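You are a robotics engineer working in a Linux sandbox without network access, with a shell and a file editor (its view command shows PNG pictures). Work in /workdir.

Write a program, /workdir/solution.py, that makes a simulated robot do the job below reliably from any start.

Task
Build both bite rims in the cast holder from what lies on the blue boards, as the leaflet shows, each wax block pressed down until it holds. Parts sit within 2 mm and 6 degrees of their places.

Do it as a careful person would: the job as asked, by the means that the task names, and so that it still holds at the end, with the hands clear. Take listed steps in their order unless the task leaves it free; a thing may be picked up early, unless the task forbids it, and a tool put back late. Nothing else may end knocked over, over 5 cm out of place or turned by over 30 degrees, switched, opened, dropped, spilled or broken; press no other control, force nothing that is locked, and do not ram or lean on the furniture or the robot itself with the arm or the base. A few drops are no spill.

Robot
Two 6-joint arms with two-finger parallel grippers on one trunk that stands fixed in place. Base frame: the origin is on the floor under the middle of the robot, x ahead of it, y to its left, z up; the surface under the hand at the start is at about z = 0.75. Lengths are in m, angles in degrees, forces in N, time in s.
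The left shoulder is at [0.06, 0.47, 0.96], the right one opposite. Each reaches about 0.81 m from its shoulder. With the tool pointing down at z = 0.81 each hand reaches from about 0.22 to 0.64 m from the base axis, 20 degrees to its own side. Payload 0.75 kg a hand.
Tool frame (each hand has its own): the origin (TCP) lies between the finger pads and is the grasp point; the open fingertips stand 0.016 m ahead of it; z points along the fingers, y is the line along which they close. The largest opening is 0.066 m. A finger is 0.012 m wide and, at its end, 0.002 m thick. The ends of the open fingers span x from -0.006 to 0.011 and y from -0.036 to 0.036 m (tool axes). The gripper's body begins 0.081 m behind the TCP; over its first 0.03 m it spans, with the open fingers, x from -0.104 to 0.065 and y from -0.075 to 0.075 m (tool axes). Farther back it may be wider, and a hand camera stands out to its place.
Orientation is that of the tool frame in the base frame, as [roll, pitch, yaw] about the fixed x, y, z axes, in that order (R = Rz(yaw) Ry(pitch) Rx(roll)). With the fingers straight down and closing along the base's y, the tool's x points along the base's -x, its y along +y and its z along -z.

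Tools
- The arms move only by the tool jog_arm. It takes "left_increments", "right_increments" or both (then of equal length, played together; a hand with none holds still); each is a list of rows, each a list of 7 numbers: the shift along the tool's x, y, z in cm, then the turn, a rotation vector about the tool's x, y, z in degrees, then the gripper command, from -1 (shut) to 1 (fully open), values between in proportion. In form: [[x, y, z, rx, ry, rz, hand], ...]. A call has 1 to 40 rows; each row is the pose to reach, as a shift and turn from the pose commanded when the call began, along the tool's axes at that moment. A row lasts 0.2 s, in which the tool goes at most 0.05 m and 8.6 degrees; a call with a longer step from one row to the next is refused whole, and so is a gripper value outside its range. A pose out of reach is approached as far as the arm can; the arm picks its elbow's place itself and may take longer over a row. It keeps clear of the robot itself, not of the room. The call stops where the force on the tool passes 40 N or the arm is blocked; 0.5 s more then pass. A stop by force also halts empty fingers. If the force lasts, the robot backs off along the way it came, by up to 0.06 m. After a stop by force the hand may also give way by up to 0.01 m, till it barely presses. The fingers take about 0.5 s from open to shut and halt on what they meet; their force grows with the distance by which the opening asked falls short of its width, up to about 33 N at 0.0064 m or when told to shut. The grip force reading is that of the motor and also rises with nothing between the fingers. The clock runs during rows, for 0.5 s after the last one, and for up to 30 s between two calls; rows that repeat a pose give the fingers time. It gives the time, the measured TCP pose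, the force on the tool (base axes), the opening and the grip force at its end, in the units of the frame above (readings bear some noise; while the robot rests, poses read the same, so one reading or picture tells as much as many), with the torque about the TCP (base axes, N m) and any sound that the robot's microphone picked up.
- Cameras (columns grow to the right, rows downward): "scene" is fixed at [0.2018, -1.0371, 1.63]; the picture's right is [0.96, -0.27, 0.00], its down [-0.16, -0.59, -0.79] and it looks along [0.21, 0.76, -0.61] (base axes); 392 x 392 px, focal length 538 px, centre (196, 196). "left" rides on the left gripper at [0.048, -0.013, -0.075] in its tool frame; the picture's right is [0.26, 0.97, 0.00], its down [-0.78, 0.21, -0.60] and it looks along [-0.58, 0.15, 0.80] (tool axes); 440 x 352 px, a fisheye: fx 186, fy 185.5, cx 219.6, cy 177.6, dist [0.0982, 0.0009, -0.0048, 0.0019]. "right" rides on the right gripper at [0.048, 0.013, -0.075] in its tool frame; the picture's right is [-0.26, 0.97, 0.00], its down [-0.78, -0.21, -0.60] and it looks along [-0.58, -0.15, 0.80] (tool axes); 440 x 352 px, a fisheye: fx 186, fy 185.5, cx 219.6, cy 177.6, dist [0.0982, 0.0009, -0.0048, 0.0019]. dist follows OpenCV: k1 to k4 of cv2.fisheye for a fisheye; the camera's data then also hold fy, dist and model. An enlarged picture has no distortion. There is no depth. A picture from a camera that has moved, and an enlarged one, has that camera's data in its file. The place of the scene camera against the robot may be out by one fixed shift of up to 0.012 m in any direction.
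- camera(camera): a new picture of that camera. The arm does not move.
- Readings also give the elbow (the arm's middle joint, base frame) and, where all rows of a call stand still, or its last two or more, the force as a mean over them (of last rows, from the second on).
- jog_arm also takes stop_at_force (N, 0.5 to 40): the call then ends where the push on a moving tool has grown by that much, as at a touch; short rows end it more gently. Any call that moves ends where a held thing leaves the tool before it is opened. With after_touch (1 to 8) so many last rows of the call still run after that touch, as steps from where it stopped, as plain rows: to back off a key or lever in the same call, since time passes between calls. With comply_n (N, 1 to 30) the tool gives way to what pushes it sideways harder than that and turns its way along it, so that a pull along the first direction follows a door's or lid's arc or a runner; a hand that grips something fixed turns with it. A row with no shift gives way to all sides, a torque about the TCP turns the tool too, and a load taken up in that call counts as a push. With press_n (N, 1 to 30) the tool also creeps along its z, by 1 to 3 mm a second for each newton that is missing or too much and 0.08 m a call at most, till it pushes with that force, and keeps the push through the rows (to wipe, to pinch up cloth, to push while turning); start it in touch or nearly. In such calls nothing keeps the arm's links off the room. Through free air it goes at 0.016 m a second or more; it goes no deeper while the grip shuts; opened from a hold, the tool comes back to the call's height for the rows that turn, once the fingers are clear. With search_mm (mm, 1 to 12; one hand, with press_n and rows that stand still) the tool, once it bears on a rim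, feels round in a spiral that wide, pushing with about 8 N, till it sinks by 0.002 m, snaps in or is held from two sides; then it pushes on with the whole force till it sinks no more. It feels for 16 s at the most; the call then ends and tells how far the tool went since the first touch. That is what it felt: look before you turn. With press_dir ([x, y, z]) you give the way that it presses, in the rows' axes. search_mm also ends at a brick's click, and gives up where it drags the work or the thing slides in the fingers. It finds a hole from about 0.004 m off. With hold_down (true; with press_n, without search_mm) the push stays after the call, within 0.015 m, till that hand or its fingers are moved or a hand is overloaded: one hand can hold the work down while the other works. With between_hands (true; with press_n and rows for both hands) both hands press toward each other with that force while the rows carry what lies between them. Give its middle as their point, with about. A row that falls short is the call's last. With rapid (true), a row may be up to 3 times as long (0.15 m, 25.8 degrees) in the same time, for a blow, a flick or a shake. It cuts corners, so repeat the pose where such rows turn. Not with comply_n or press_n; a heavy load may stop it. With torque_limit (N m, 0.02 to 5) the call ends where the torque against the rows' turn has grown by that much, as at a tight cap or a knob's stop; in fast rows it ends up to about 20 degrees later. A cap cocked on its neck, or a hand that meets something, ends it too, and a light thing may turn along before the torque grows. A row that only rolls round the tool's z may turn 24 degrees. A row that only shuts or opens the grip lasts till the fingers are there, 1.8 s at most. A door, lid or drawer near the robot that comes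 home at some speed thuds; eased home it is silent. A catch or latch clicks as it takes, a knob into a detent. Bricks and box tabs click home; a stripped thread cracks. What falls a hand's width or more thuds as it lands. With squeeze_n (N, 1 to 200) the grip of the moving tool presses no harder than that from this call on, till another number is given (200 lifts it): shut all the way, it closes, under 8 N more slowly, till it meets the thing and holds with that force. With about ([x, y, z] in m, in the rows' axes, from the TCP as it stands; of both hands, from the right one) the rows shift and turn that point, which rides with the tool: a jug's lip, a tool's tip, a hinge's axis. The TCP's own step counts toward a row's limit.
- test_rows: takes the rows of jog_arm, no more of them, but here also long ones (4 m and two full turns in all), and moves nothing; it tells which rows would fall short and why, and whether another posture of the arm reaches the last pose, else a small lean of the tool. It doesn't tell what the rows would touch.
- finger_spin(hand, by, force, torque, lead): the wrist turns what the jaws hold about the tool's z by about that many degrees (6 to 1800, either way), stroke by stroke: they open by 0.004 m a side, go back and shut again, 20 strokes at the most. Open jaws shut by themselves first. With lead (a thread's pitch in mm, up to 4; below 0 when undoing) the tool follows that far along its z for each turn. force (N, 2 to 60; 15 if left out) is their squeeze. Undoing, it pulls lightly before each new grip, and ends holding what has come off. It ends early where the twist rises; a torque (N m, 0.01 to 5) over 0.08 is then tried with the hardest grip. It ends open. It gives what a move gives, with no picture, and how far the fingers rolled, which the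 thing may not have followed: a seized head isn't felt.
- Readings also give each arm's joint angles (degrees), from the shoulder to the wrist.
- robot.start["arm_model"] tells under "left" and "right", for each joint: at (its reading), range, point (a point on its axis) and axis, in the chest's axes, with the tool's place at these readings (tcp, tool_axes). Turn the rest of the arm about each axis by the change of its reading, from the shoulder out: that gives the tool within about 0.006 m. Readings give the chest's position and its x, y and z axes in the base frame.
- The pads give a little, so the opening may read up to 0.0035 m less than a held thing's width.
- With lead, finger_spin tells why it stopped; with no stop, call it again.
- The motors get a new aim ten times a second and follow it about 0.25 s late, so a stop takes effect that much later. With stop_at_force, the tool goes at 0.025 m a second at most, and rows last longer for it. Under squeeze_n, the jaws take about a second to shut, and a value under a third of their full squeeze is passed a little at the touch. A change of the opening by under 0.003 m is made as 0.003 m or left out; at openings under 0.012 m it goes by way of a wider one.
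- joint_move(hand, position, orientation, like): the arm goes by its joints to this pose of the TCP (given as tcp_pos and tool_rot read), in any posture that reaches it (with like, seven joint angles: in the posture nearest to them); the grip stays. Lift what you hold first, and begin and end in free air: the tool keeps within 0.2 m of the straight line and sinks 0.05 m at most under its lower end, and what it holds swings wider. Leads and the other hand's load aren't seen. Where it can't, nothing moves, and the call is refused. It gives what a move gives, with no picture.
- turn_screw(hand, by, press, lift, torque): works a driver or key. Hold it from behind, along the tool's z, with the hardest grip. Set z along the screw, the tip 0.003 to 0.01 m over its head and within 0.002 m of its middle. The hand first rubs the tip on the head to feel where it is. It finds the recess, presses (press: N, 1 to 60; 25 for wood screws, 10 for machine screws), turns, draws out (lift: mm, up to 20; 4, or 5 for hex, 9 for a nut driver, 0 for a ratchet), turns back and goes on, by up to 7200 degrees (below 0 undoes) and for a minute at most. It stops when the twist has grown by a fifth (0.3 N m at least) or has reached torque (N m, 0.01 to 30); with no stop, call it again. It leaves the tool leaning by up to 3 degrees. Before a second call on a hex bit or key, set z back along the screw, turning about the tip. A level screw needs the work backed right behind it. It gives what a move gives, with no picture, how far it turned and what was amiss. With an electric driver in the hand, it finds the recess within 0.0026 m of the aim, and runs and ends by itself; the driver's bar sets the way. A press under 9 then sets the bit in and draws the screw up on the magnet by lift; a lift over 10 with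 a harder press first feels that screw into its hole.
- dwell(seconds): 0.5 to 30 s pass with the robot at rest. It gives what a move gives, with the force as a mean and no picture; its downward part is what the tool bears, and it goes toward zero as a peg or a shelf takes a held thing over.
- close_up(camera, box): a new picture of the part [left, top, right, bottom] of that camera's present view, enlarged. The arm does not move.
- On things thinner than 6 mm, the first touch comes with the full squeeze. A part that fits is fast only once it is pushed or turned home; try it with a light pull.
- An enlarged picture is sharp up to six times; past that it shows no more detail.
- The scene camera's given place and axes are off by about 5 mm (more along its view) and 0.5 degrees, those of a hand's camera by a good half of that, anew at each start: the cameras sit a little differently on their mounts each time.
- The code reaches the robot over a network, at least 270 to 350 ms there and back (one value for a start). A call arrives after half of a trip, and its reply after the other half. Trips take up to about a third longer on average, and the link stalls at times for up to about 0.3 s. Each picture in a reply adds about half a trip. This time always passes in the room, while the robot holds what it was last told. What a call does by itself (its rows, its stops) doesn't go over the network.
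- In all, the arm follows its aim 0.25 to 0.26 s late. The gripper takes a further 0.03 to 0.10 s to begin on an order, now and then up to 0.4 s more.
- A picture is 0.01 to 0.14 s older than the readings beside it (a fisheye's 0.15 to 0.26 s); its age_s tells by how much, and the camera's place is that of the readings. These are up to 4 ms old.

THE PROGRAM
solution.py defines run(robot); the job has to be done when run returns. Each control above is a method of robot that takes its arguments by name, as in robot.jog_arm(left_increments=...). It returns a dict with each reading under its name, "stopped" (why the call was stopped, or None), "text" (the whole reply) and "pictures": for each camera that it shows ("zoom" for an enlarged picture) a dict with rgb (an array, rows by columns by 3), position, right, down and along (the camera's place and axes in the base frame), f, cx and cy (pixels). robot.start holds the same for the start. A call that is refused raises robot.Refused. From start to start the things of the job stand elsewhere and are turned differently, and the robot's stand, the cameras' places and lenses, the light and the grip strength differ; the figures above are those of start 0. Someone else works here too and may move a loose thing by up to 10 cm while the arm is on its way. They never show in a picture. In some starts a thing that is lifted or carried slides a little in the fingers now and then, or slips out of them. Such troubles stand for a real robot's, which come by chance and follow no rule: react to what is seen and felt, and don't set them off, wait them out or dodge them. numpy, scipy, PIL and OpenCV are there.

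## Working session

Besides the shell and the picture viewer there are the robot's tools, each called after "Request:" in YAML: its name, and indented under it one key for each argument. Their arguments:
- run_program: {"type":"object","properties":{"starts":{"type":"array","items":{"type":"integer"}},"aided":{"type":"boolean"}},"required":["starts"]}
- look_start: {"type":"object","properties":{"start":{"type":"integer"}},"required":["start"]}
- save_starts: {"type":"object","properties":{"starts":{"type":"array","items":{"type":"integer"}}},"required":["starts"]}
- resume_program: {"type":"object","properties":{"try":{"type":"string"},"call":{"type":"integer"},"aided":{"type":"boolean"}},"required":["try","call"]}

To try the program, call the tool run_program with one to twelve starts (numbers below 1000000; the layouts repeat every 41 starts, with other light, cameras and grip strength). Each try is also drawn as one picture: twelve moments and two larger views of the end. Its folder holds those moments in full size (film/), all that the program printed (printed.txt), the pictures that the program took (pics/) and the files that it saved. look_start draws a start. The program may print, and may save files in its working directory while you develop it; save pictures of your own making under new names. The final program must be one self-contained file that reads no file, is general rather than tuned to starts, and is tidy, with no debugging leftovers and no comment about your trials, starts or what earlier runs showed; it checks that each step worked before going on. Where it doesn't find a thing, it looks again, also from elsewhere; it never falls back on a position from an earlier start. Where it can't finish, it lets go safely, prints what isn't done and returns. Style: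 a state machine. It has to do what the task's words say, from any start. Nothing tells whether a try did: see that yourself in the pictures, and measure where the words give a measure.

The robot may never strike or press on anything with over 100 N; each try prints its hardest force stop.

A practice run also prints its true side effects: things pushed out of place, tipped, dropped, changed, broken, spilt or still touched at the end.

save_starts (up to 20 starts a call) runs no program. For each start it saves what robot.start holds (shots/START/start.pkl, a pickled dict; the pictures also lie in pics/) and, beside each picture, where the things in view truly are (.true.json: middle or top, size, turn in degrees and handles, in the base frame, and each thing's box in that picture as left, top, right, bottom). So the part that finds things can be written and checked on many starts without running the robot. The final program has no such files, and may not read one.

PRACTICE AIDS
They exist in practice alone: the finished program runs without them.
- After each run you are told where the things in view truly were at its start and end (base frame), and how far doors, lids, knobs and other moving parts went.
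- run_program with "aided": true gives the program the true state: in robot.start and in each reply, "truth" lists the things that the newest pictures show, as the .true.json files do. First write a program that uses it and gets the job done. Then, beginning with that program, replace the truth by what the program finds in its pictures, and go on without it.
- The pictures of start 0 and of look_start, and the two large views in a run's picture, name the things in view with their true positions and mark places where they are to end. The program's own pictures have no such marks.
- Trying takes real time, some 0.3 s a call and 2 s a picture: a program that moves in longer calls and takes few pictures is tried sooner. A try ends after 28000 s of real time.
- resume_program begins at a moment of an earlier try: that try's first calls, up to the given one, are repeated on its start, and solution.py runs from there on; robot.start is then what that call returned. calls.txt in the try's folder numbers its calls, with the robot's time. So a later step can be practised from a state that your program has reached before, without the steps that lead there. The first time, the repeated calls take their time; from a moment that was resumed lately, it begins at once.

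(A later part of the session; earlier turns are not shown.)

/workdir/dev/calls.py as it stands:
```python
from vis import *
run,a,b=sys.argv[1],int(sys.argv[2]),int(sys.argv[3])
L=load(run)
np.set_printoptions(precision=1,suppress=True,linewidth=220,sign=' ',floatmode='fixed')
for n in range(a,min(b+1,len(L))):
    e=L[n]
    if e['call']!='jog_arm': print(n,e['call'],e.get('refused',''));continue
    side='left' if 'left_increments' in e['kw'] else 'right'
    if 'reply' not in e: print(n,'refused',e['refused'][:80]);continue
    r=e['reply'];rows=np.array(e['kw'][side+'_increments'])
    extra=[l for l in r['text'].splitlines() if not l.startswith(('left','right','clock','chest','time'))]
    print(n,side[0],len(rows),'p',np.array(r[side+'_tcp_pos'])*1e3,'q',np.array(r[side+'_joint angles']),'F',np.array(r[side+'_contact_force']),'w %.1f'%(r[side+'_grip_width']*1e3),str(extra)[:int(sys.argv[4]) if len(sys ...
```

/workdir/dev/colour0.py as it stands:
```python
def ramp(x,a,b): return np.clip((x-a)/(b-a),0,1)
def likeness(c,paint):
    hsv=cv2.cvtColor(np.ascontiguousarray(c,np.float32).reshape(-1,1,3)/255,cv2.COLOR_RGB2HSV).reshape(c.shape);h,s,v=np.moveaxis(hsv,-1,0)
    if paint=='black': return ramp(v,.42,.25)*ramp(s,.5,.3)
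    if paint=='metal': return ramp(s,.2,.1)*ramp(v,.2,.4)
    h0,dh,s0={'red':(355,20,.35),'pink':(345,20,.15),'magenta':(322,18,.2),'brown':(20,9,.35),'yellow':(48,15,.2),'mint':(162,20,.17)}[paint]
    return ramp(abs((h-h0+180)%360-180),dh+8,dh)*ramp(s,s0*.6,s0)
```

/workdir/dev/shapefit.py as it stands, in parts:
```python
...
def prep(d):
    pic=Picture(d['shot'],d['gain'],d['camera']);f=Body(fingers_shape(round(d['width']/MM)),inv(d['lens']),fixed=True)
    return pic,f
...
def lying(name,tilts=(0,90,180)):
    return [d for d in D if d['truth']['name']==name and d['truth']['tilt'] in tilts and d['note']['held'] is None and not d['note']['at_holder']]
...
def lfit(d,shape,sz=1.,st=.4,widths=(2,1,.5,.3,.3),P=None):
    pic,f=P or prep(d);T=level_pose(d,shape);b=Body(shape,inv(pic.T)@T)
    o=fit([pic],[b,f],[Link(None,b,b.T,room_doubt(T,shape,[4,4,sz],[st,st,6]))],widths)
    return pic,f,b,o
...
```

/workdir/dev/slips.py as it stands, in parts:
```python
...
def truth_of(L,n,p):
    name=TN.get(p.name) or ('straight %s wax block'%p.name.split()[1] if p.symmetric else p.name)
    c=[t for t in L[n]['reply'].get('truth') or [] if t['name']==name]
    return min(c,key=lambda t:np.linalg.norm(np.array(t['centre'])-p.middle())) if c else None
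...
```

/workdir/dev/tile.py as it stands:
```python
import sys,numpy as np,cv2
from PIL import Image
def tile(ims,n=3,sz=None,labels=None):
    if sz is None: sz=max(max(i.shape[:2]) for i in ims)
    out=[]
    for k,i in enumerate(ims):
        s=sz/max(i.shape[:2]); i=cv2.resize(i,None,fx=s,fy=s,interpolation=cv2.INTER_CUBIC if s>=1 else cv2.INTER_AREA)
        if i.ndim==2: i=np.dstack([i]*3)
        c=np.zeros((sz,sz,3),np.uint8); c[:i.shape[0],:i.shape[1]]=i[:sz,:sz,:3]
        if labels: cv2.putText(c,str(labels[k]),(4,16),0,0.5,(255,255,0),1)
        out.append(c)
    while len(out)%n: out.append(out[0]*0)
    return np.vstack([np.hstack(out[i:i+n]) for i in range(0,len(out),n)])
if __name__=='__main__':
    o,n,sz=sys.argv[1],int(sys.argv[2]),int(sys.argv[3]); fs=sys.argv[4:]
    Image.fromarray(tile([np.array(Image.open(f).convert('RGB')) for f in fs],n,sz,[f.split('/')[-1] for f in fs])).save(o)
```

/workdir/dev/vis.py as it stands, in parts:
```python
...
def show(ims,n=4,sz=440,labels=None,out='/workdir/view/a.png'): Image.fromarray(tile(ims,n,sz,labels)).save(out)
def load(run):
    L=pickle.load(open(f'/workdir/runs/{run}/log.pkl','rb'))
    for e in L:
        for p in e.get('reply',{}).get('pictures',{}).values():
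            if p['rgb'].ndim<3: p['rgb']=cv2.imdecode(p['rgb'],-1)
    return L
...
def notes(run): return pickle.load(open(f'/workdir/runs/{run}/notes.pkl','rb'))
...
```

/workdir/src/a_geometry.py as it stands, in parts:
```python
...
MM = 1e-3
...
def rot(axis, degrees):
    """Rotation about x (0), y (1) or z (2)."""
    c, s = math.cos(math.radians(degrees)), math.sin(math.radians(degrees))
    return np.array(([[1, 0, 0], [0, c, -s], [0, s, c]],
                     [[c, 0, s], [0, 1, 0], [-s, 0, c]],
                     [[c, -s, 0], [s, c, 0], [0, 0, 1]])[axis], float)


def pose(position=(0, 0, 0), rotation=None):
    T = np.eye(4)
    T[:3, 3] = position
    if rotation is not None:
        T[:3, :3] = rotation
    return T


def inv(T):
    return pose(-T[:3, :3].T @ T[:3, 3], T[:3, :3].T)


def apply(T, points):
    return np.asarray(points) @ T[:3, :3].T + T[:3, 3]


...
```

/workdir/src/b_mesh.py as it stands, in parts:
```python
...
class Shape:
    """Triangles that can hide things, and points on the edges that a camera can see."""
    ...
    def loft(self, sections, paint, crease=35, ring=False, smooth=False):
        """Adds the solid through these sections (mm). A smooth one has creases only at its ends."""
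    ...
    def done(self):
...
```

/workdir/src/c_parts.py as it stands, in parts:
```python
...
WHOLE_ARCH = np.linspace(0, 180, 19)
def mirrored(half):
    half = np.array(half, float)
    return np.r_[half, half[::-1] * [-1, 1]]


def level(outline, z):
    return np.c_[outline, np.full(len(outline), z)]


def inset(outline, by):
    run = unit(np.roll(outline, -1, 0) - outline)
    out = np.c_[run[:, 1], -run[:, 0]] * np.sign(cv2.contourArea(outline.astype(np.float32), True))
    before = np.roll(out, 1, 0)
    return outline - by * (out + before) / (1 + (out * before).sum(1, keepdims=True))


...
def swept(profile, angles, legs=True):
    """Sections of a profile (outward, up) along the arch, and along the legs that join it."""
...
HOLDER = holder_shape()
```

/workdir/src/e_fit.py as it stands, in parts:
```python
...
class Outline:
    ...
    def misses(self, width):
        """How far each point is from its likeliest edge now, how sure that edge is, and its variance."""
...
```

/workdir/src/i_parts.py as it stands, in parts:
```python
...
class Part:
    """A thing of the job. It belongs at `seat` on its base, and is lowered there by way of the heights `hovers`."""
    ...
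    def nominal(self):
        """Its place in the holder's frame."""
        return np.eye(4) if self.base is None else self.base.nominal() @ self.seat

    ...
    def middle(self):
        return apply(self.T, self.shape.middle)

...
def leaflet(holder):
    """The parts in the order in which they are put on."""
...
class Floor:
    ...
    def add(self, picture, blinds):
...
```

View /workdir/view/a.png

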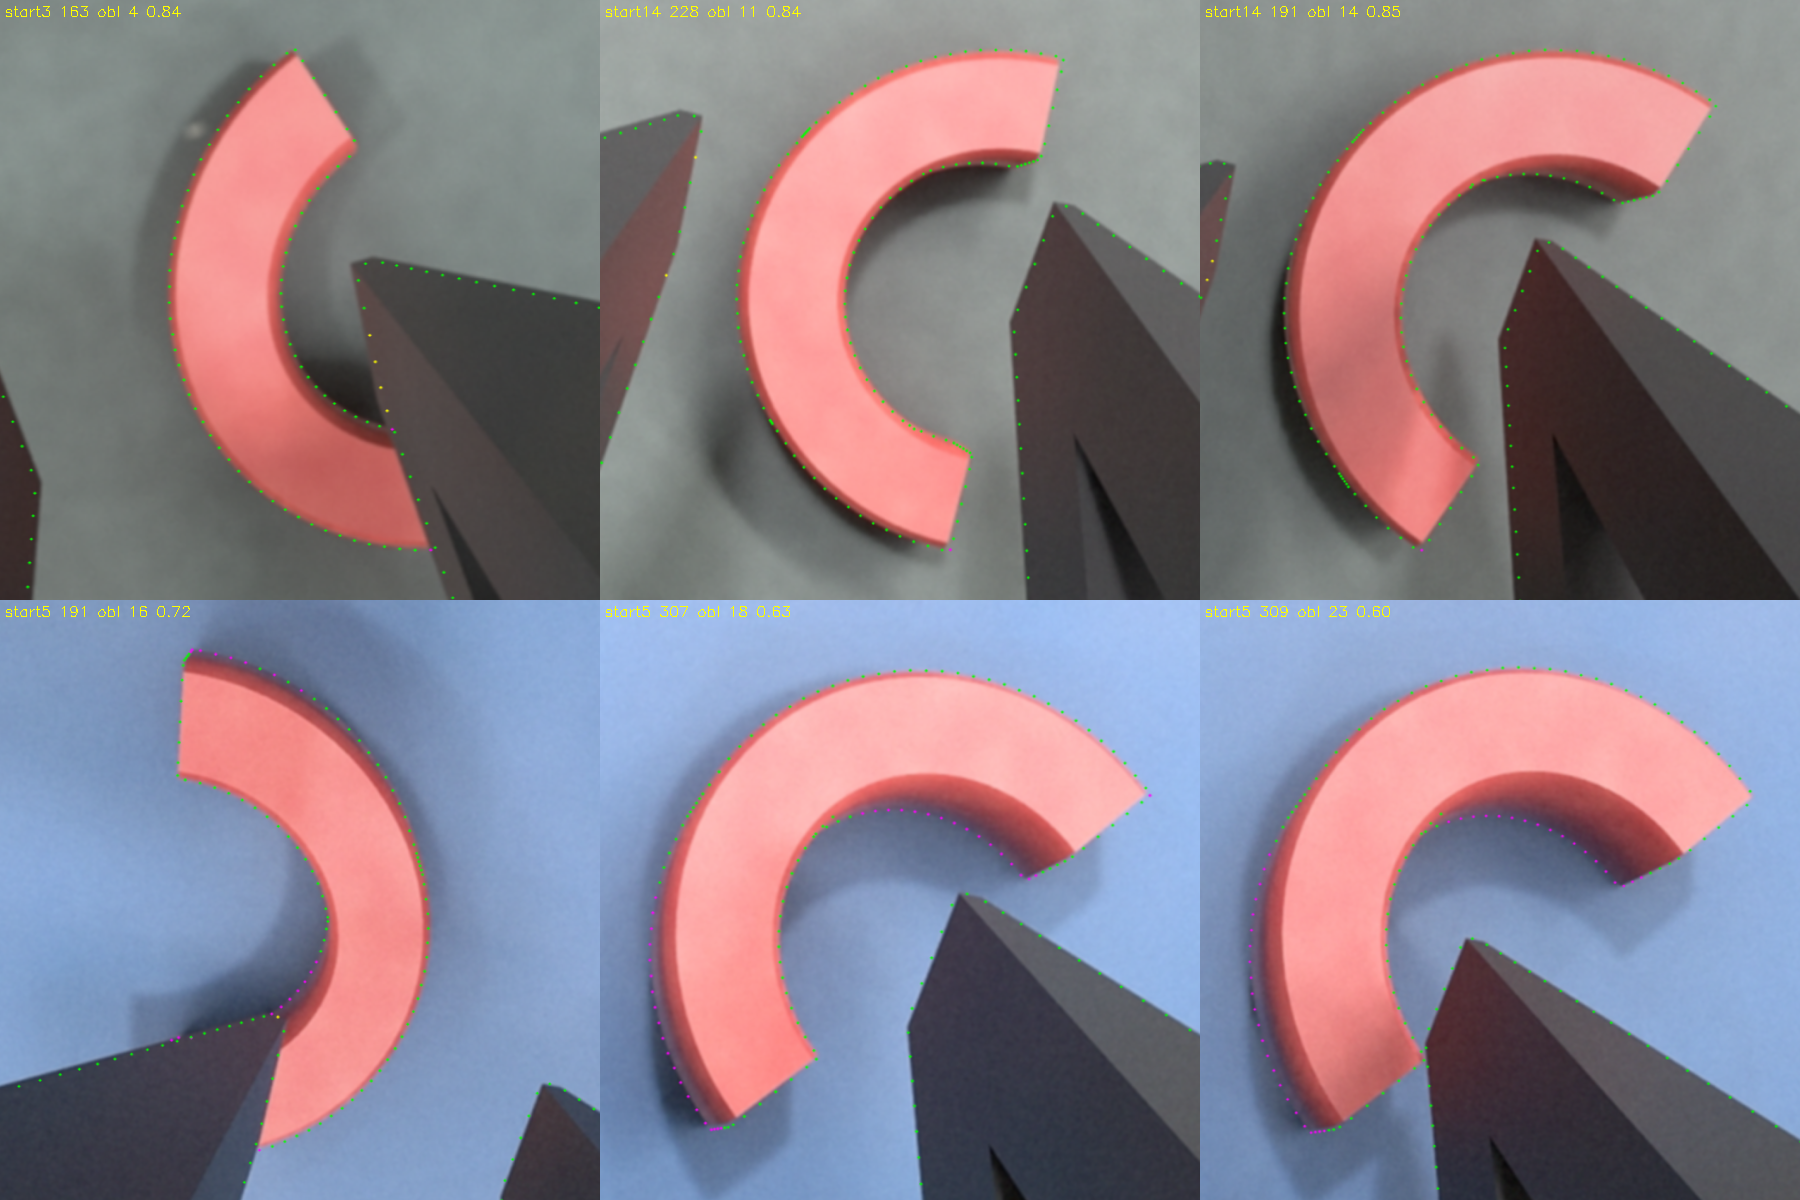

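```bash
cd /workdir/dev; cat > shapeopt.py <<'E'
from shapefit import *
import shapefit,vis
from scipy.optimize import minimize
def curved(p):
    vis.LEG,vis.ARCH_DEPTH,vis.ARCH_ORIGIN=p[0],p[1],p[2]
    profile = mirrored([(p[3]-p[6], 0), (p[3], p[7]), (p[3], 12-p[5]), (p[3]-p[4], 12)])
    s=Shape().loft(swept(profile, WHOLE_ARCH, legs=False), "red", crease=25)
    low=(s.ends[:,:,2].max(1)<11.9*MM)&(abs(s.ends[:,0,2]-s.ends[:,1,2])<1e-6);s.sharp[low]=False
    return s.done()
def bar(p,paint='red',length=24):
    o=mirrored([(p[0],length/2+p[1]),(p[0],-length/2-p[1])])
    return Shape().loft([level(inset(o,p[2]),0),level(o,p[3]),level(o,p[4]-p[3]),level(inset(o,p[2]),p[4])],paint,25).done()
if __name__=='__main__':
    which=sys.argv[1]
    name,make,p0={'curved':('curved wax block',curved,[19.7,20.9,.5,5,.8,1,.8,1]),'red':('straight red wax block',bar,[5,0,.8,.9,12]),'pink':('straight pink wax block',lambda p:bar(p,'pink',29),[5,0,.8,.9,12])}[which]
    ds=lying(name);by={}
    for d in ds: by.setdefault(d['run'],[]).append(d)
    ds=[v[int(i)] for v in by.values() for i in np.linspace(0,len(v)-1,min(len(v),4))];PP=[prep(d) for d in ds];print(len(ds))
    def ev(p):
        sh=make(p);S=[];Z=[]
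        for d,P in zip(ds,PP):
            pic,f,b,o=lfit(d,sh,1.5,.5,(1.5,.7,.3),P);o=o[0];m,s,v=o.misses(.3*MM)
            w=o.length*s;S.append((b.score,math.sqrt(w@m**2/w.sum())*1e3));Z.append((apply(pic.T@b.T,sh.middle)[2]-d['truth']['centre'][2])*1e3)
        return np.mean(S,0),np.mean(Z),np.std(Z)
    def cost(p):
        (s,r),z,sz=ev(p);return -s+r+.01*z*z
    p=np.array(p0,float);print(p,ev(p))
    for step in(.2,.1):
      for it in range(2):
        for i in range(len(p)):
            e=np.eye(len(p))[i]*step;c=[cost(p-e),cost(p),cost(p+e)];den=c[0]-2*c[1]+c[2]
            p=p+e*(np.clip((c[0]-c[2])/(2*den),-1.5,1.5) if den>0 else (1 if c[2]<c[0] else -1))
        print(p,ev(p),flush=True)
E
export OMP_NUM_THREADS=1 OPENBLAS_NUM_THREADS=1; (time python shapeopt.py curved) > /tmp/c.txt 2>&1 & (python shapeopt.py red; python shapeopt.py pink) > /tmp/r.txt 2>&1; wait; cat /tmp/c.txt /tmp/r.txt
```

```text
24
[19.7 20.9  0.5  5.   0.8  1.   0.8  1. ] (array([0.78, 0.12]), np.float64(-0.6737774741049501), np.float64(0.5797082493793504))
[19.4  20.62  0.5   5.05  0.77  1.    0.6   1.2 ] (array([0.79, 0.09]), np.float64(0.03817096108520157), np.float64(0.6575246600147925))
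[19.41 20.65  0.7   5.04  0.76  0.8   0.8   1.37] (array([0.79, 0.09]), np.float64(-0.05056128990260644), np.float64(0.6770698418489622))
[19.41 20.64  0.62  5.03  0.75  0.87  0.85  1.52] (array([0.79, 0.09]), np.float64(-0.001521235343998617), np.float64(0.6644273495891535))
[19.41 20.62  0.52  5.03  0.75  0.88  0.9   1.57] (array([0.79, 0.09]), np.float64(0.01282414241409365), np.float64(0.6633234340387546))

real	0m16.088s
user	0m15.708s
sys	0m0.303s
20
[ 5.   0.   0.8  0.9 12. ] (array([0.74, 0.08]), np.float64(0.5407289339423693), np.float64(0.95182981786229))
[ 5.04 -0.01  0.83  0.81 12.07] (array([0.74, 0.07]), np.float64(0.30807777942116754), np.float64(0.9620340430141879))
[ 5.06  0.01  0.84  0.82 12.13] (array([0.73, 0.07]), np.float64(0.16809286678146074), np.float64(0.8570355306384035))
[ 5.06  0.03  0.85  0.83 12.13] (array([0.73, 0.06]), np.float64(0.10189532293898296), np.float64(0.7433794952468479))
[ 5.07  0.03  0.85  0.84 12.14] (array([0.73, 0.06]), np.float64(0.0989979855383405), np.float64(0.7377954207272539))
8
[ 5.   0.   0.8  0.9 12. ] (array([0.73, 0.08]), np.float64(1.2474245977249776), np.float64(0.3084215532410051))
[ 5.08  0.08  0.83  0.68 12.03] (array([0.73, 0.07]), np.float64(0.3872875067032072), np.float64(0.2984233031689901))
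[ 5.11  0.1   0.86  0.69 12.05] (array([0.74, 0.06]), np.float64(0.24966237035203842), np.float64(0.310908576380596))
[ 5.11  0.11  0.87  0.76 12.1 ] (array([0.73, 0.06]), np.float64(0.24207043419535723), np.float64(0.3040714193300671))
[ 5.12  0.12  0.88  0.78 12.11] (array([0.73, 0.06]), np.float64(0.19893409571736242), np.float64(0.302881875434008))
```

```bash
cd /workdir/dev; cat > built.py <<'E'
from vis import *
import collections
R=collections.defaultdict(list)
for run in ['014_start13']+[f'015_start{s}' for s in (1,2,3,4,5,7,10,14,16)]:
    L=pickle.load(open(f'/workdir/runs/{run}/log.pkl','rb'));N=notes(run);seen=set()
    for note in N:
        if not note['at_holder']: continue
        tr=L[note['n']]['reply']['truth'];H=[t for t in tr if t['name']=='twin cast holder']
        if not H: continue
        H=H[0];Th=pose(H['centre'],rot(2,H['yaw']))
        h=Part('h',HOLDER);P=[h,*leaflet(h)]
        from slips import truth_of
        for p,T,b in zip(P[1:],note['T'][1:],note['built'][1:]):
            if not b: continue
            p.T=T;t=truth_of(L,note['n'],p)
            if t and np.linalg.norm(np.array(t['centre'])-p.middle())<.01:
                key=(p.name,tuple(t['centre']),t['yaw'])
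                if key in seen: continue
                seen.add(key);m=180 if p.symmetric else 360
                R[p.name,run].append([*apply(inv(Th),t['centre'])[:2]*1e3,t['centre'][2]*1e3,(t['yaw']-H['yaw']+m/2)%m-m/2,t['tilt']])
h=Part('h',HOLDER)
for p in leaflet(h):
    A=np.array([np.mean(v,0) for k,v in R.items() if k[0]==p.name])
    if len(A): print(p.name,len(A),A.mean(0),A.std(0),'model',apply(p.nominal(),p.shape.middle)*1e3)
E
python built.py; python shapefit.py 'upper baseplate'
```

```text
30Traceback (most recent call last):
  File "/workdir/dev/built.py", line 7, in <module>
    if not note['at_holder']: continue
           ~~~~^^^^^^^^^^^^^
KeyError: 'at_holder'
```

View /workdir/view/a.png

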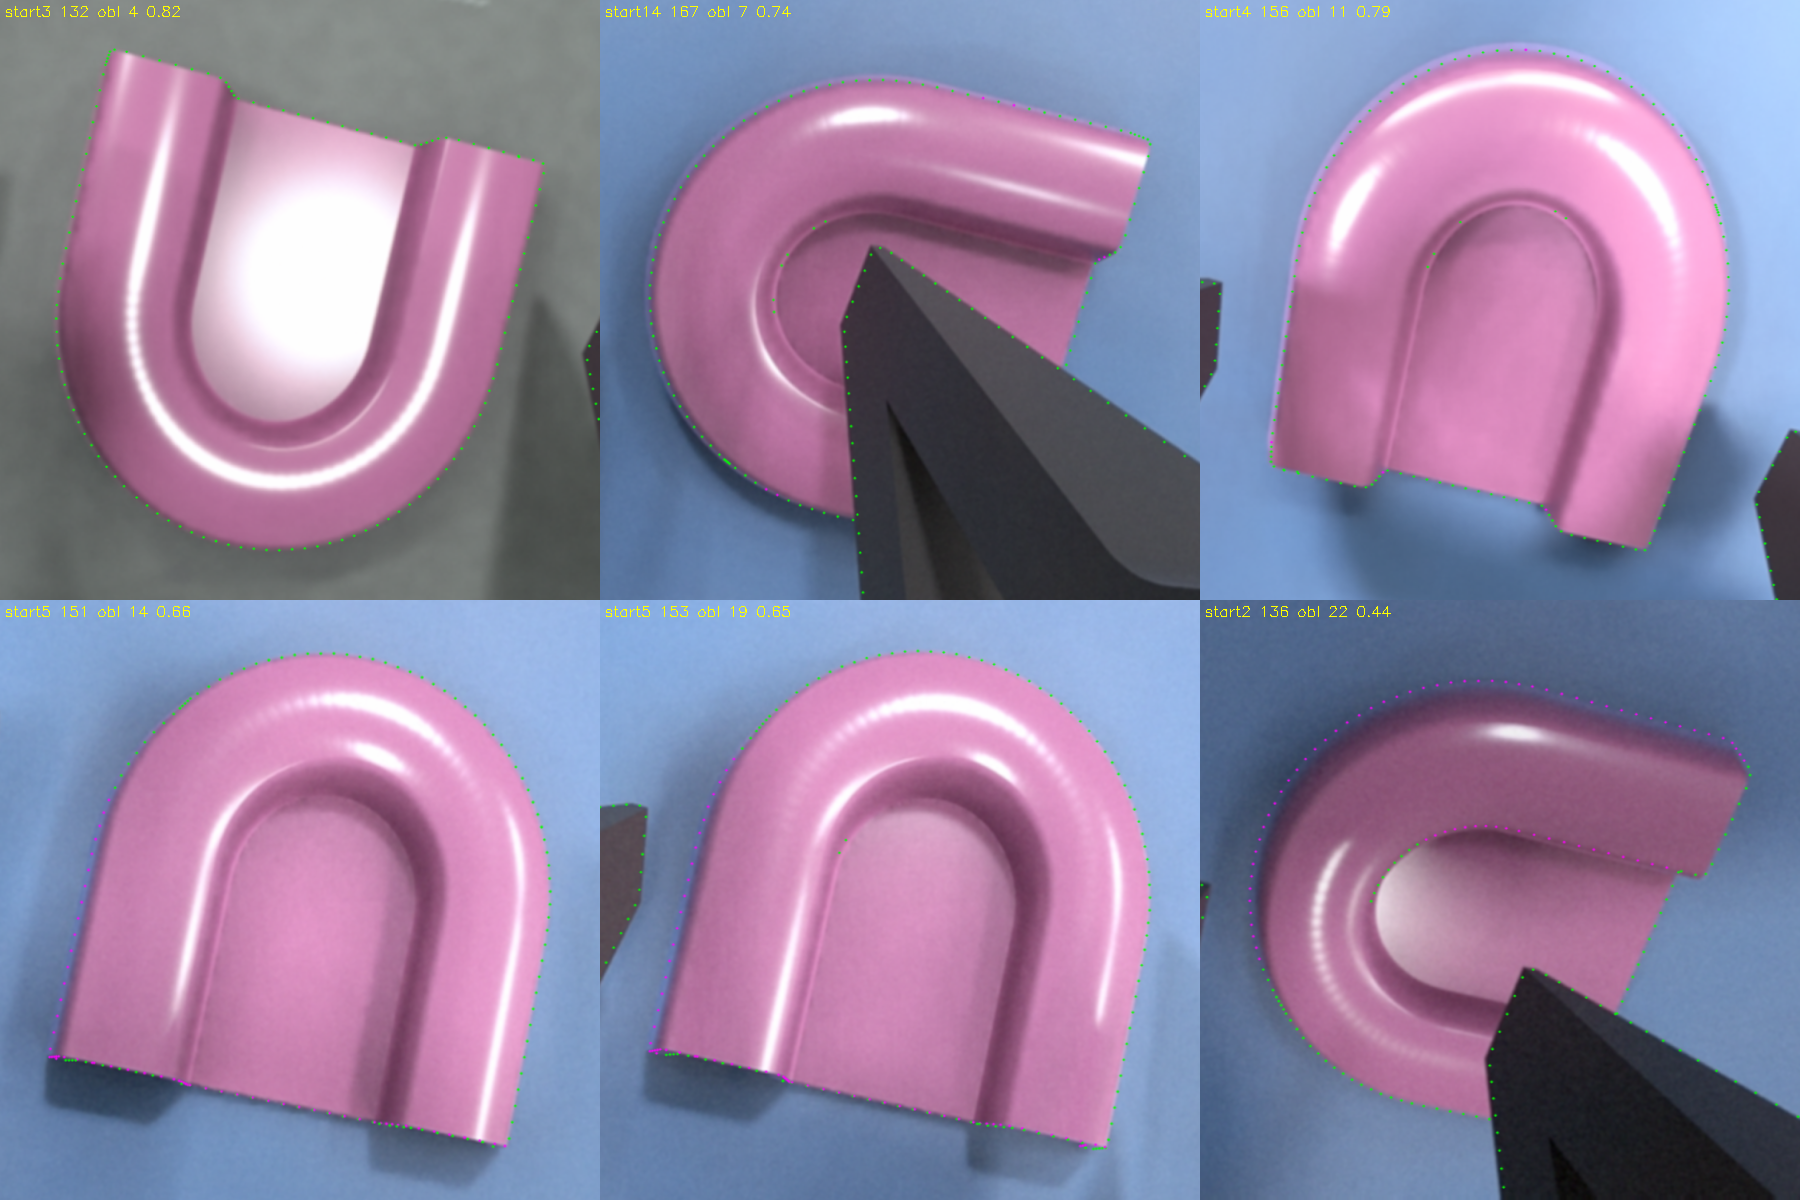

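```bash
cd /workdir/dev; sed -i "s/\['014_start13'\]+//" built.py; python built.py; python shapefit.py 'mint upper jaw cast'
```

```text
mint cast 9 [-45.01   0.61 773.    -0.19   0.  ] [0.35 0.52 0.   0.51 0.  ] model [-45.    0.5  23.4]
upper baseplate 6 [-45.17  -1.51 782.19   0.09   0.19] [0.51 0.59 0.15 0.79 0.2 ] model [-45.   -1.3  32.2]
curved block 5 [-45.46 -12.8  793.11   0.97   0.1 ] [0.38 0.32 0.16 0.86 0.12] model [-45.   -12.45  43.  ]
first red block 5 [-65.03  13.39 793.2    0.02   0.13] [0.45 0.51 0.27 1.38 0.16] model [-64.7  14.1  43. ]
second red block 2 [-26.21  13.86 793.     0.5    0.  ] [0.56 0.4  0.   0.5  0.  ] model [-25.3  14.1  43. ]
yellow cast 2 [ 44.98   0.16 778.    -0.17   0.  ] [0.3  0.11 0.   0.33 0.  ] model [45.   0.5 28. ]
lower baseplate 2 [ 45.12   3.04 782.    -0.15   0.  ] [0.47 0.22 0.   0.35 0.  ] model [45.    3.25 32.2 ]
first pink block 2 [ 25.51  11.21 793.     0.     0.  ] [0.32 0.15 0.   0.5  0.  ] model [25.3 11.6 43. ]
22
```

View /workdir/view/a.png

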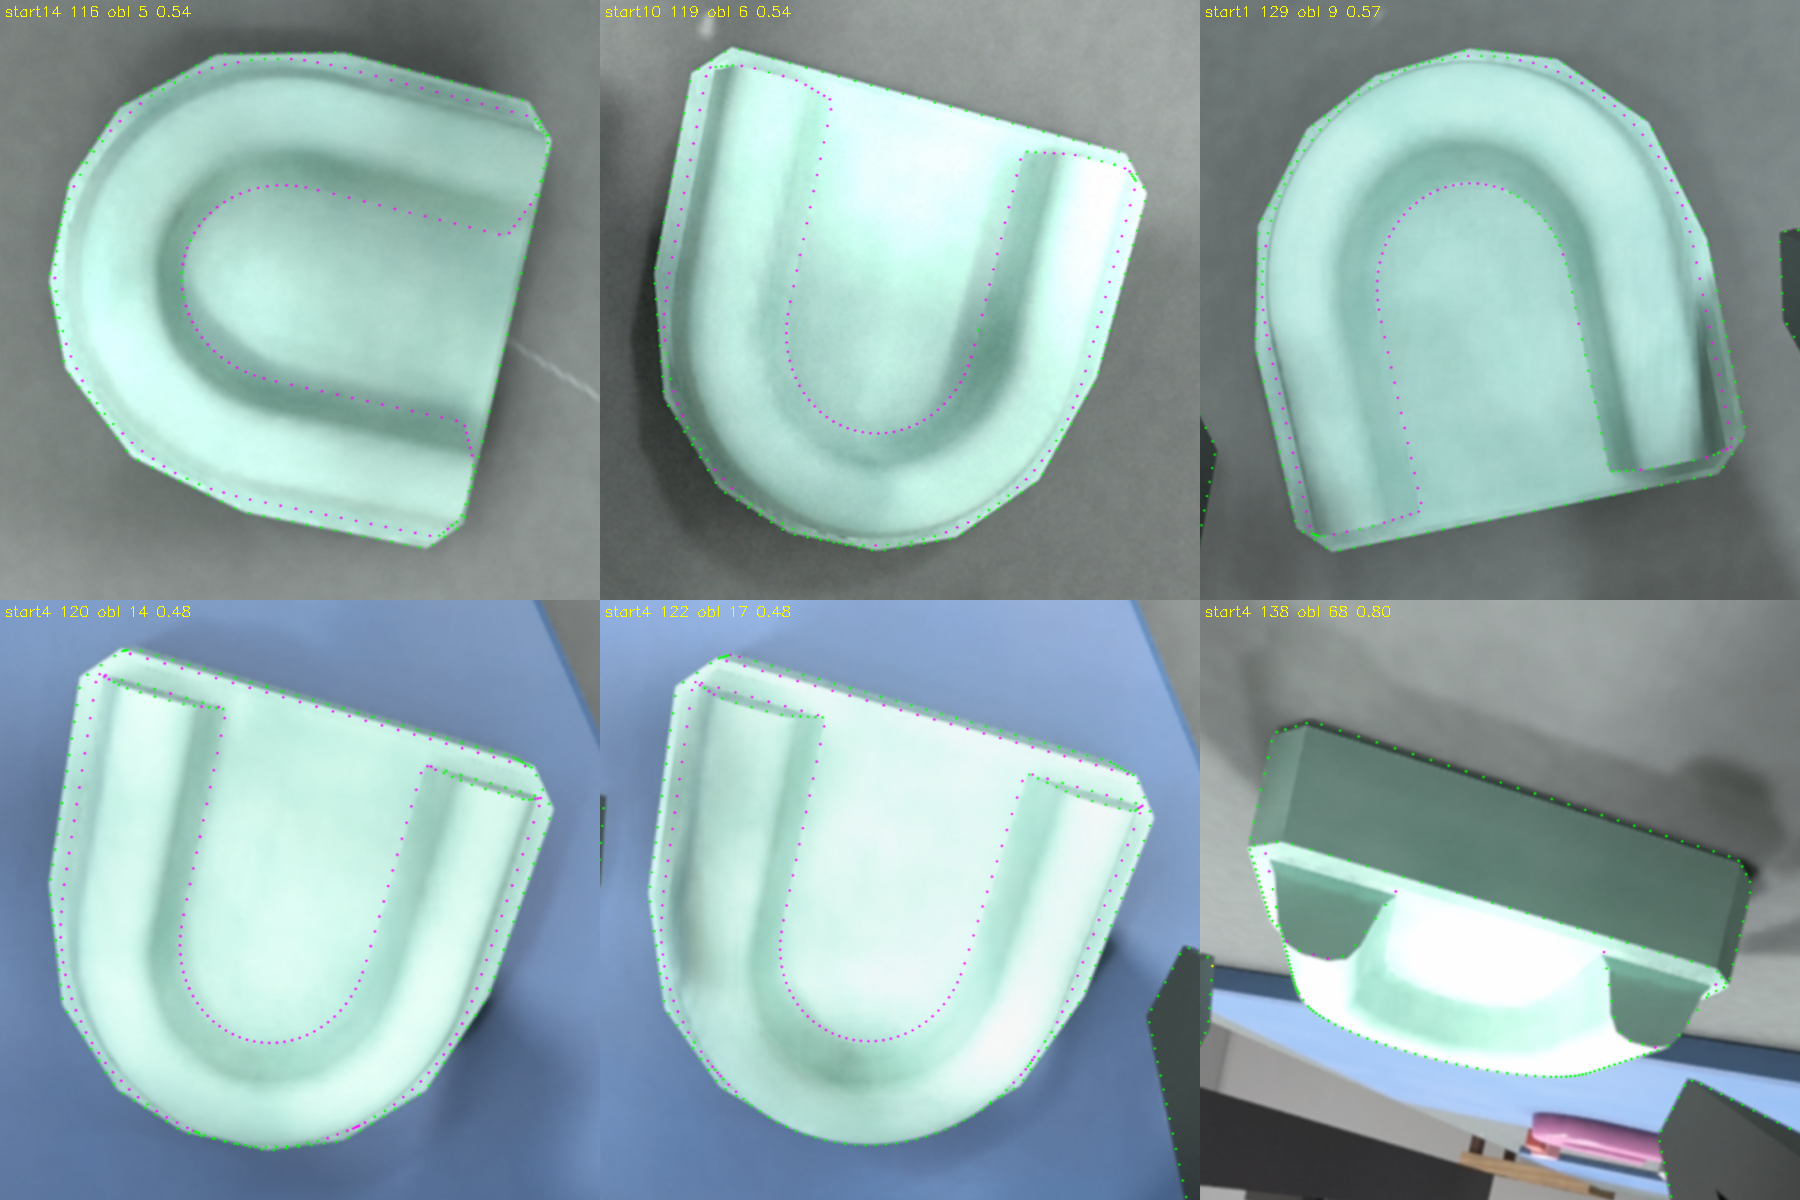

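```bash
cd /workdir; ls shots/0/pics start0 start0/pics pics | head -30; python - <<'E'
import json,glob
names={}
for f in glob.glob('/workdir/shots/*/pics/*.true.json'):
    d=json.load(open(f));d=d if isinstance(d,list) else d.get('things',d)
    for t in d: names.setdefault(t['name'],t)
for k,t in names.items(): print(k,{a:b for a,b in t.items() if a not in('name','box')})
E
```

```text
pics:

shots/0/pics:
000_left.json
000_left.png
000_left.true.json
000_right.json
000_right.png
000_right.true.json
000_scene.json
000_scene.png
000_scene.true.json

start0:
pics

start0/pics:
000_left.json
000_left.png
000_right.json
000_right.png
000_scene.json
000_scene.png
twin cast holder {'centre': [0.522, -0.046, 0.758], 'size': [0.176, 0.086, 0.016], 'yaw': -93.0, 'tilt': 0, 'foot_top_z': [0.75, 0.766]}
mint upper jaw cast {'centre': [0.496, 0.319, 0.767], 'size': [0.058, 0.057, 0.023], 'yaw': 54.0, 'tilt': 11, 'foot_top_z': [0.75, 0.784]}
upper baseplate {'centre': [0.373, 0.392, 0.755], 'size': [0.056, 0.055, 0.01], 'yaw': 63.0, 'tilt': 0, 'foot_top_z': [0.75, 0.76]}
yellow lower jaw cast {'centre': [0.55, -0.271, 0.766], 'size': [0.058, 0.057, 0.032], 'yaw': -134.0, 'tilt': 0, 'foot_top_z': [0.75, 0.782]}
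lower baseplate {'centre': [0.36, -0.342, 0.763], 'size': [0.056, 0.045, 0.01], 'yaw': -10.0, 'tilt': 0, 'foot_top_z': [0.758, 0.768]}
curved wax block {'centre': [0.425, -0.024, 0.756], 'size': [0.049, 0.026, 0.012], 'yaw': -166.0, 'tilt': 0, 'foot_top_z': [0.75, 0.762]}
straight red wax block {'centre': [0.41, 0.036, 0.756], 'size': [0.01, 0.024, 0.012], 'yaw': 162.0, 'tilt': 0, 'foot_top_z': [0.75, 0.762]}
straight pink wax block {'centre': [0.415, -0.084, 0.756], 'size': [0.01, 0.029, 0.012], 'yaw': 127.0, 'tilt': 0, 'foot_top_z': [0.75, 0.762]}
left bite rim board {'centre': [0.396, 0.211, 0.754], 'size': [0.2, 0.19, 0.008], 'yaw': -91.0, 'tilt': 0, 'foot_top_z': [0.75, 0.758]}
right bite rim board {'centre': [0.411, -0.272, 0.754], 'size': [0.2, 0.19, 0.008], 'yaw': -90.0, 'tilt': 0, 'foot_top_z': [0.75, 0.758]}
brass flame snuffer {'centre': [0.577, 0.142, 0.756], 'size': [0.114, 0.017, 0.018], 'yaw': -100.0, 'tilt': 5, 'foot_top_z': [0.742, 0.769]}
plaster mixing spatula {'centre': [0.683, 0.191, 0.755], 'size': [0.186, 0.022, 0.011], 'yaw': -28.0, 'tilt': 0, 'foot_top_z': [0.75, 0.761]}
green mixing bowl {'centre': [0.63, 0.31, 0.788], 'size': [0.12, 0.117, 0.076], 'yaw': -90.0, 'tilt': 0, 'foot_top_z': [0.75, 0.826]}
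top bench drawer unit drawer {'centre': [0.549, 0.35, 0.636], 'handles': [[0.292, 0.35, 0.65]], 'moves': 'slides', 'axis': [-1.0, 0.0, 0.0], 'now': 0.0, 'shut_open': [0.0, 0.495]}
kitchen scale tare button {'centre': [0.544, 0.575, 0.769], 'handles': [[0.544, 0.575, 0.771]], 'moves': 'slides', 'axis': [0.0, 0.0, -1.0], 'now': -0.0, 'shut_open': [0.0, 0.002]}
yellow note {'centre': [0.642, -0.232, 1.027], 'size': [0.084, 0.058, 0.005], 'yaw': -90.0, 'tilt': 90, 'foot_top_z': [0.998, 1.057]}
black phone {'centre': [0.663, -0.08, 0.829], 'size': [0.076, 0.164, 0.01], 'yaw': -46.0, 'tilt': 71, 'foot_top_z': [0.75, 0.908]}
white plastic dish {'centre': [0.655, -0.214, 1.067], 'size': [0.094, 0.092, 0.016], 'yaw': -90.0, 'tilt': 0, 'foot_top_z': [1.059, 1.075]}
```

```bash
cd /workdir/runs; f(){ echo "=== $1"; awk -v a=$2 -v b=$3 '$1>=a && $1<=b' 015_start$1/trace.txt | cut -c1-170; }; f 11 0 160;  f 7 0 150; cd ../dev; python calls.py 015_start7 50 64
```

```text
=== 11
  31   84 calibrated [ 2.3  1.4  1.7  1.4  1.0  0.9  0.8  0.5] err[-0.4 -2.0  0.0] yaw  0.1 tilt 0.0/0.0
  96  185   found mint cast None 
  96  185   found upper baseplate [ 342.3  137.4  754.4] 0.73@342,137 0.65@342,136
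  96  185   found curved block [ 399.9  484.5  754.3] 0.82@399,484 0.81@401,483
  96  185   found first red block [ 398.7   68.0  760.7] 0.64@481,-64 0.61@479,-63 0.46@636,-465 0.46@637,-465 0.46@639,-465 0.71@398,67 0.69@397,65
  96  185   found second red block [481.1 -64.2 764.9] 0.64@481,-64 0.61@479,-63 0.46@636,-465 0.46@637,-465 0.46@639,-465 0.71@398,67 0.69@397,65
  96  185   found yellow cast [ 315.8 -248.6  775.2] 0.57@315,-248
  96  185   found lower baseplate [370.7 -40.8 757.6] 0.53@370,-40 0.53@370,-40 0.51@372,-42 0.51@372,-42 0.43@371,-43 0.43@371,-43 0.52@371,-45 0.53@372,-45
  96  185   found first pink block [ 489.7 -142.1  758.5] 0.64@489,-142 0.45@313,-147
  96  185   found second pink block [ 313.1 -147.4  765.2] 0.64@489,-142 0.45@313,-147
  96  185   XX choose the mint cast has not been found  
  98  191 done recover mint cast None
  98  191 done search mint cast None
 137  272   found mint cast None 
 137  272   found upper baseplate [ 342.3  137.4  754.4] 
 137  272   found curved block [ 399.9  484.5  754.3] 
 137  272   found first red block [ 398.7   68.0  760.7] 
 137  272   found second red block [481.1 -64.2 764.9] 
 137  272   found yellow cast [ 315.8 -248.6  775.2] 
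 137  272   found lower baseplate [370.7 -40.8 757.6] 
 137  272   found first pink block [ 489.7 -142.1  758.5] 
 137  272   found second pink block [ 313.1 -147.4  765.2] 
 137  272   XX choose the mint cast has not been found  
 139  275 done recover mint cast None
 139  275 done search mint cast None
=== 7
  31   82 calibrated [ 1.5  1.6  1.7  1.0  1.2  1.1  1.6] err[-0.1  1.1  0.0] yaw -0.5 tilt 0.0/0.0
  57  128    !! stopped in row 11 (right hand): the arm was blocked (hand on something outside); the commanded pose is now the measured one
  57  128   XX survey the right arm was stopped: stopped in row 11 (right hand): the arm was blocked (hand on something outside); the commanded pose is now the measured o
  59  131 done recover None None
  60  133    !! stopped in row 5 (right hand): the force on the tool passed its limit at 45 N (the readings are from after the stop); the commanded pose is now the measur
  60  133   XX survey the right arm was stopped: stopped in row 5 (right hand): the force on the tool passed its limit at 45 N (the readings are from after the stop); the
  62  136 done recover None None
  63  138    !! stopped in row 8 (right hand): the force on the tool passed its limit at 40 N (the readings are from after the stop); the commanded pose is now the measur
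  63  138   XX survey the right arm was stopped: stopped in row 8 (right hand): the force on the tool passed its limit at 40 N (the readings are from after the stop); the
  65  141 done recover None None
 143  251   found mint cast [ 305.0  456.6  768.5] 0.36@305,456
 143  251   found upper baseplate [ 249.1  144.5  753.4] 0.82@249,144 0.62@247,145
 143  251   found curved block [ 213.1  376.0  757.7] 0.76@213,375
 143  251   found first red block [ 209.8  265.6  759.7] 0.52@532,-413 0.68@209,265 0.60@389,505 0.64@389,506
 143  251   found second red block [ 389.5  506.0  756.2] 0.52@532,-413 0.68@209,265 0.60@389,505 0.64@389,506
 143  251   found yellow cast [ 276.5  228.5  770.9] 0.51@276,228
 143  251   found lower baseplate [ 454.2 -183.5  752.6] 0.58@454,-183 0.58@454,-183
 143  251   found first pink block [ 231.4   56.8  762.4] 0.55@387,-143 0.37@387,-142 0.49@385,-141 0.30@687,-466 0.31@687,-466 0.61@231,56
 143  251   found second pink block [ 387.7 -143.5  765.4] 0.55@387,-143 0.37@387,-142 0.49@385,-141 0.30@687,-466 0.31@687,-466 0.61@231,56
 143  251   hold mint cast left w 58 lean -15 q [  9.9  15.7 135.7 -22.0  41.0  -5.8]
 145  259     obs [ 47] err[ 0.1  1.7 -0.3] yaw -0.9 tilt 11.2/11.0
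 147  262     obs [ 52] err[-0.1  1.9 -0.5] yaw -0.9 tilt 11.5/11.0
50 r 9 p [ 547.3 -295.8  921.4] q [19.5 24.2  0.0 84.5  0.5 55.0 -2.8] F [-3.2 -0.3 -2.5] w 65.9 
51 close_up 
52 close_up 
53 close_up 
54 close_up 
55 close_up 
56 close_up 
57 r 12 p [ 556.1 -410.7  929.8] q [  6.5  23.0   0.0  84.0   0.8  61.3 -11.3] F [ 1.6  0.9  3.6] w 65.9 
58 r 4 p [ 555.5 -410.6  930.5] q [  6.5  22.9   0.0  83.9   0.9  61.6 -11.4] F [ 2.9  0.4 -4.8] w 65.9 
59 joint_move 
60 r 15 p [ 557.7 -363.4  931.7] q [ 11.9  24.0   0.0  82.1   0.6  61.1  14.0] F [-12.5  -1.6   4.1] w 65.9 
61 r 4 p [ 558.6 -362.6  933.0] q [ 12.0  24.0   0.0  82.0   0.5  61.0  14.4] F [ 2.8  1.2 -4.4] w 65.9 
62 joint_move 
63 r 29 p [ 560.6 -334.6  930.1] q [ 15.1  25.1   0.0  80.8   0.2  59.9   7.3] F [ 3.0  1.6  3.9] w 65.9 
64 r 4 p [ 560.3 -334.6  930.5] q [ 15.1  25.1   0.0  80.8   0.3  60.0   7.1] F [ 0.2  1.4 -6.8] w 65.9 
```

```bash
cd /workdir/dev; python - <<'E'
from vis import *
import json
ims=[np.array(Image.open(f'/workdir/shots/{s}/pics/000_scene.png').convert('RGB')) for s in (7,1)]
show(ims,2,700)
for s in range(20):
    T={}
    for f in glob.glob(f'/workdir/shots/{s}/pics/*.true.json'):
        d=json.load(open(f));d=d if isinstance(d,list) else d.get('things',d)
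        for t in d: T.setdefault(t['name'],[]).append(t)
    g=lambda n:np.array(T[n][0]['centre'][:2])*1e3 if n in T else np.array([0,0])
    P=np.array([t['centre'] for k,v in T.items() for t in v if any(w in k for w in('wax block','jaw cast','baseplate'))])*1e3
    print(s,'H',g('twin cast holder').astype(int),'LB',g('left bite rim board').astype(int),'RB',g('right bite rim board').astype(int),'note',g('yellow note').astype(int),'bowl',g('green mixing bowl').astype(int),'phone',g('black phone').astype(int),'x',P[:,0].min().astype(int),P[:,0].max().astype(int),'y',P[:,1].min().astype(int),P[:,1].max().astype(int))
E
```

```text
0 H [395 -41] LB [421 174] RB [ 412 -271] note [ 742 -432] bowl [0 0] phone [ 763 -280] x 329 648 y -357 297
1 H [524   6] LB [406 257] RB [ 409 -238] note [0 0] bowl [0 0] phone [0 0] x 310 495 y -303 404
2 H [406 120] LB [348 375] RB [ 434 -124] note [0 0] bowl [580 460] phone [0 0] x 279 482 y -234 507
3 H [522 -46] LB [396 211] RB [ 411 -272] note [0 0] bowl [630 310] phone [0 0] x 337 550 y -342 392
4 H [546 -86] LB [426 149] RB [ 415 -300] note [0 0] bowl [630 260] phone [0 0] x 295 551 y -477 314
5 H [590  75] LB [462 286] RB [ 472 -157] note [0 0] bowl [0 0] phone [0 0] x 345 592 y -312 397
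6 H [535  -6] LB [418 239] RB [ 408 -232] note [0 0] bowl [630 360] phone [0 0] x 322 511 y -231 433
7 H [418 129] LB [315 350] RB [ 304 -112] note [ 642 -232] bowl [0 0] phone [663 -80] x 209 455 y -184 505
8 H [475  18] LB [415 250] RB [ 414 -200] note [0 0] bowl [630 360] phone [0 0] x 322 646 y -267 413
9 H [522  54] LB [415 300] RB [ 430 -200] note [0 0] bowl [630 410] phone [0 0] x 310 512 y -305 484
10 H [485 -13] LB [421 204] RB [ 405 -247] note [0 0] bowl [630 310] phone [0 0] x 316 644 y -357 377
11 H [503  58] LB [398 304] RB [ 391 -149] note [0 0] bowl [630 410] phone [0 0] x 315 490 y -246 486
12 H [507  27] LB [415 250] RB [ 515 -215] note [0 0] bowl [0 0] phone [0 0] x 324 494 y -321 426
13 H [370 173] LB [367 345] RB [ 369 -117] note [0 0] bowl [580 460] phone [0 0] x 259 467 y -224 546
14 H [542  60] LB [443 323] RB [ 463 -146] note [0 0] bowl [630 410] phone [0 0] x 331 545 y -316 416
15 H [543  28] LB [434 275] RB [ 395 -199] note [0 0] bowl [630 360] phone [0 0] x 305 546 y -348 414
16 H [443   8] LB [365 250] RB [ 368 -240] note [0 0] bowl [580 360] phone [0 0] x 276 485 y -264 434
17 H [438  38] LB [431 258] RB [ 402 -188] note [0 0] bowl [630 360] phone [0 0] x 314 598 y -288 443
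18 H [399 -30] LB [416 190] RB [ 453 -251] note [0 0] bowl [630 310] phone [0 0] x 357 544 y -356 358
19 H [569 -33] LB [465 200] RB [ 465 -259] note [0 0] bowl [0 0] phone [0 0] x 412 597 y -361 263
```

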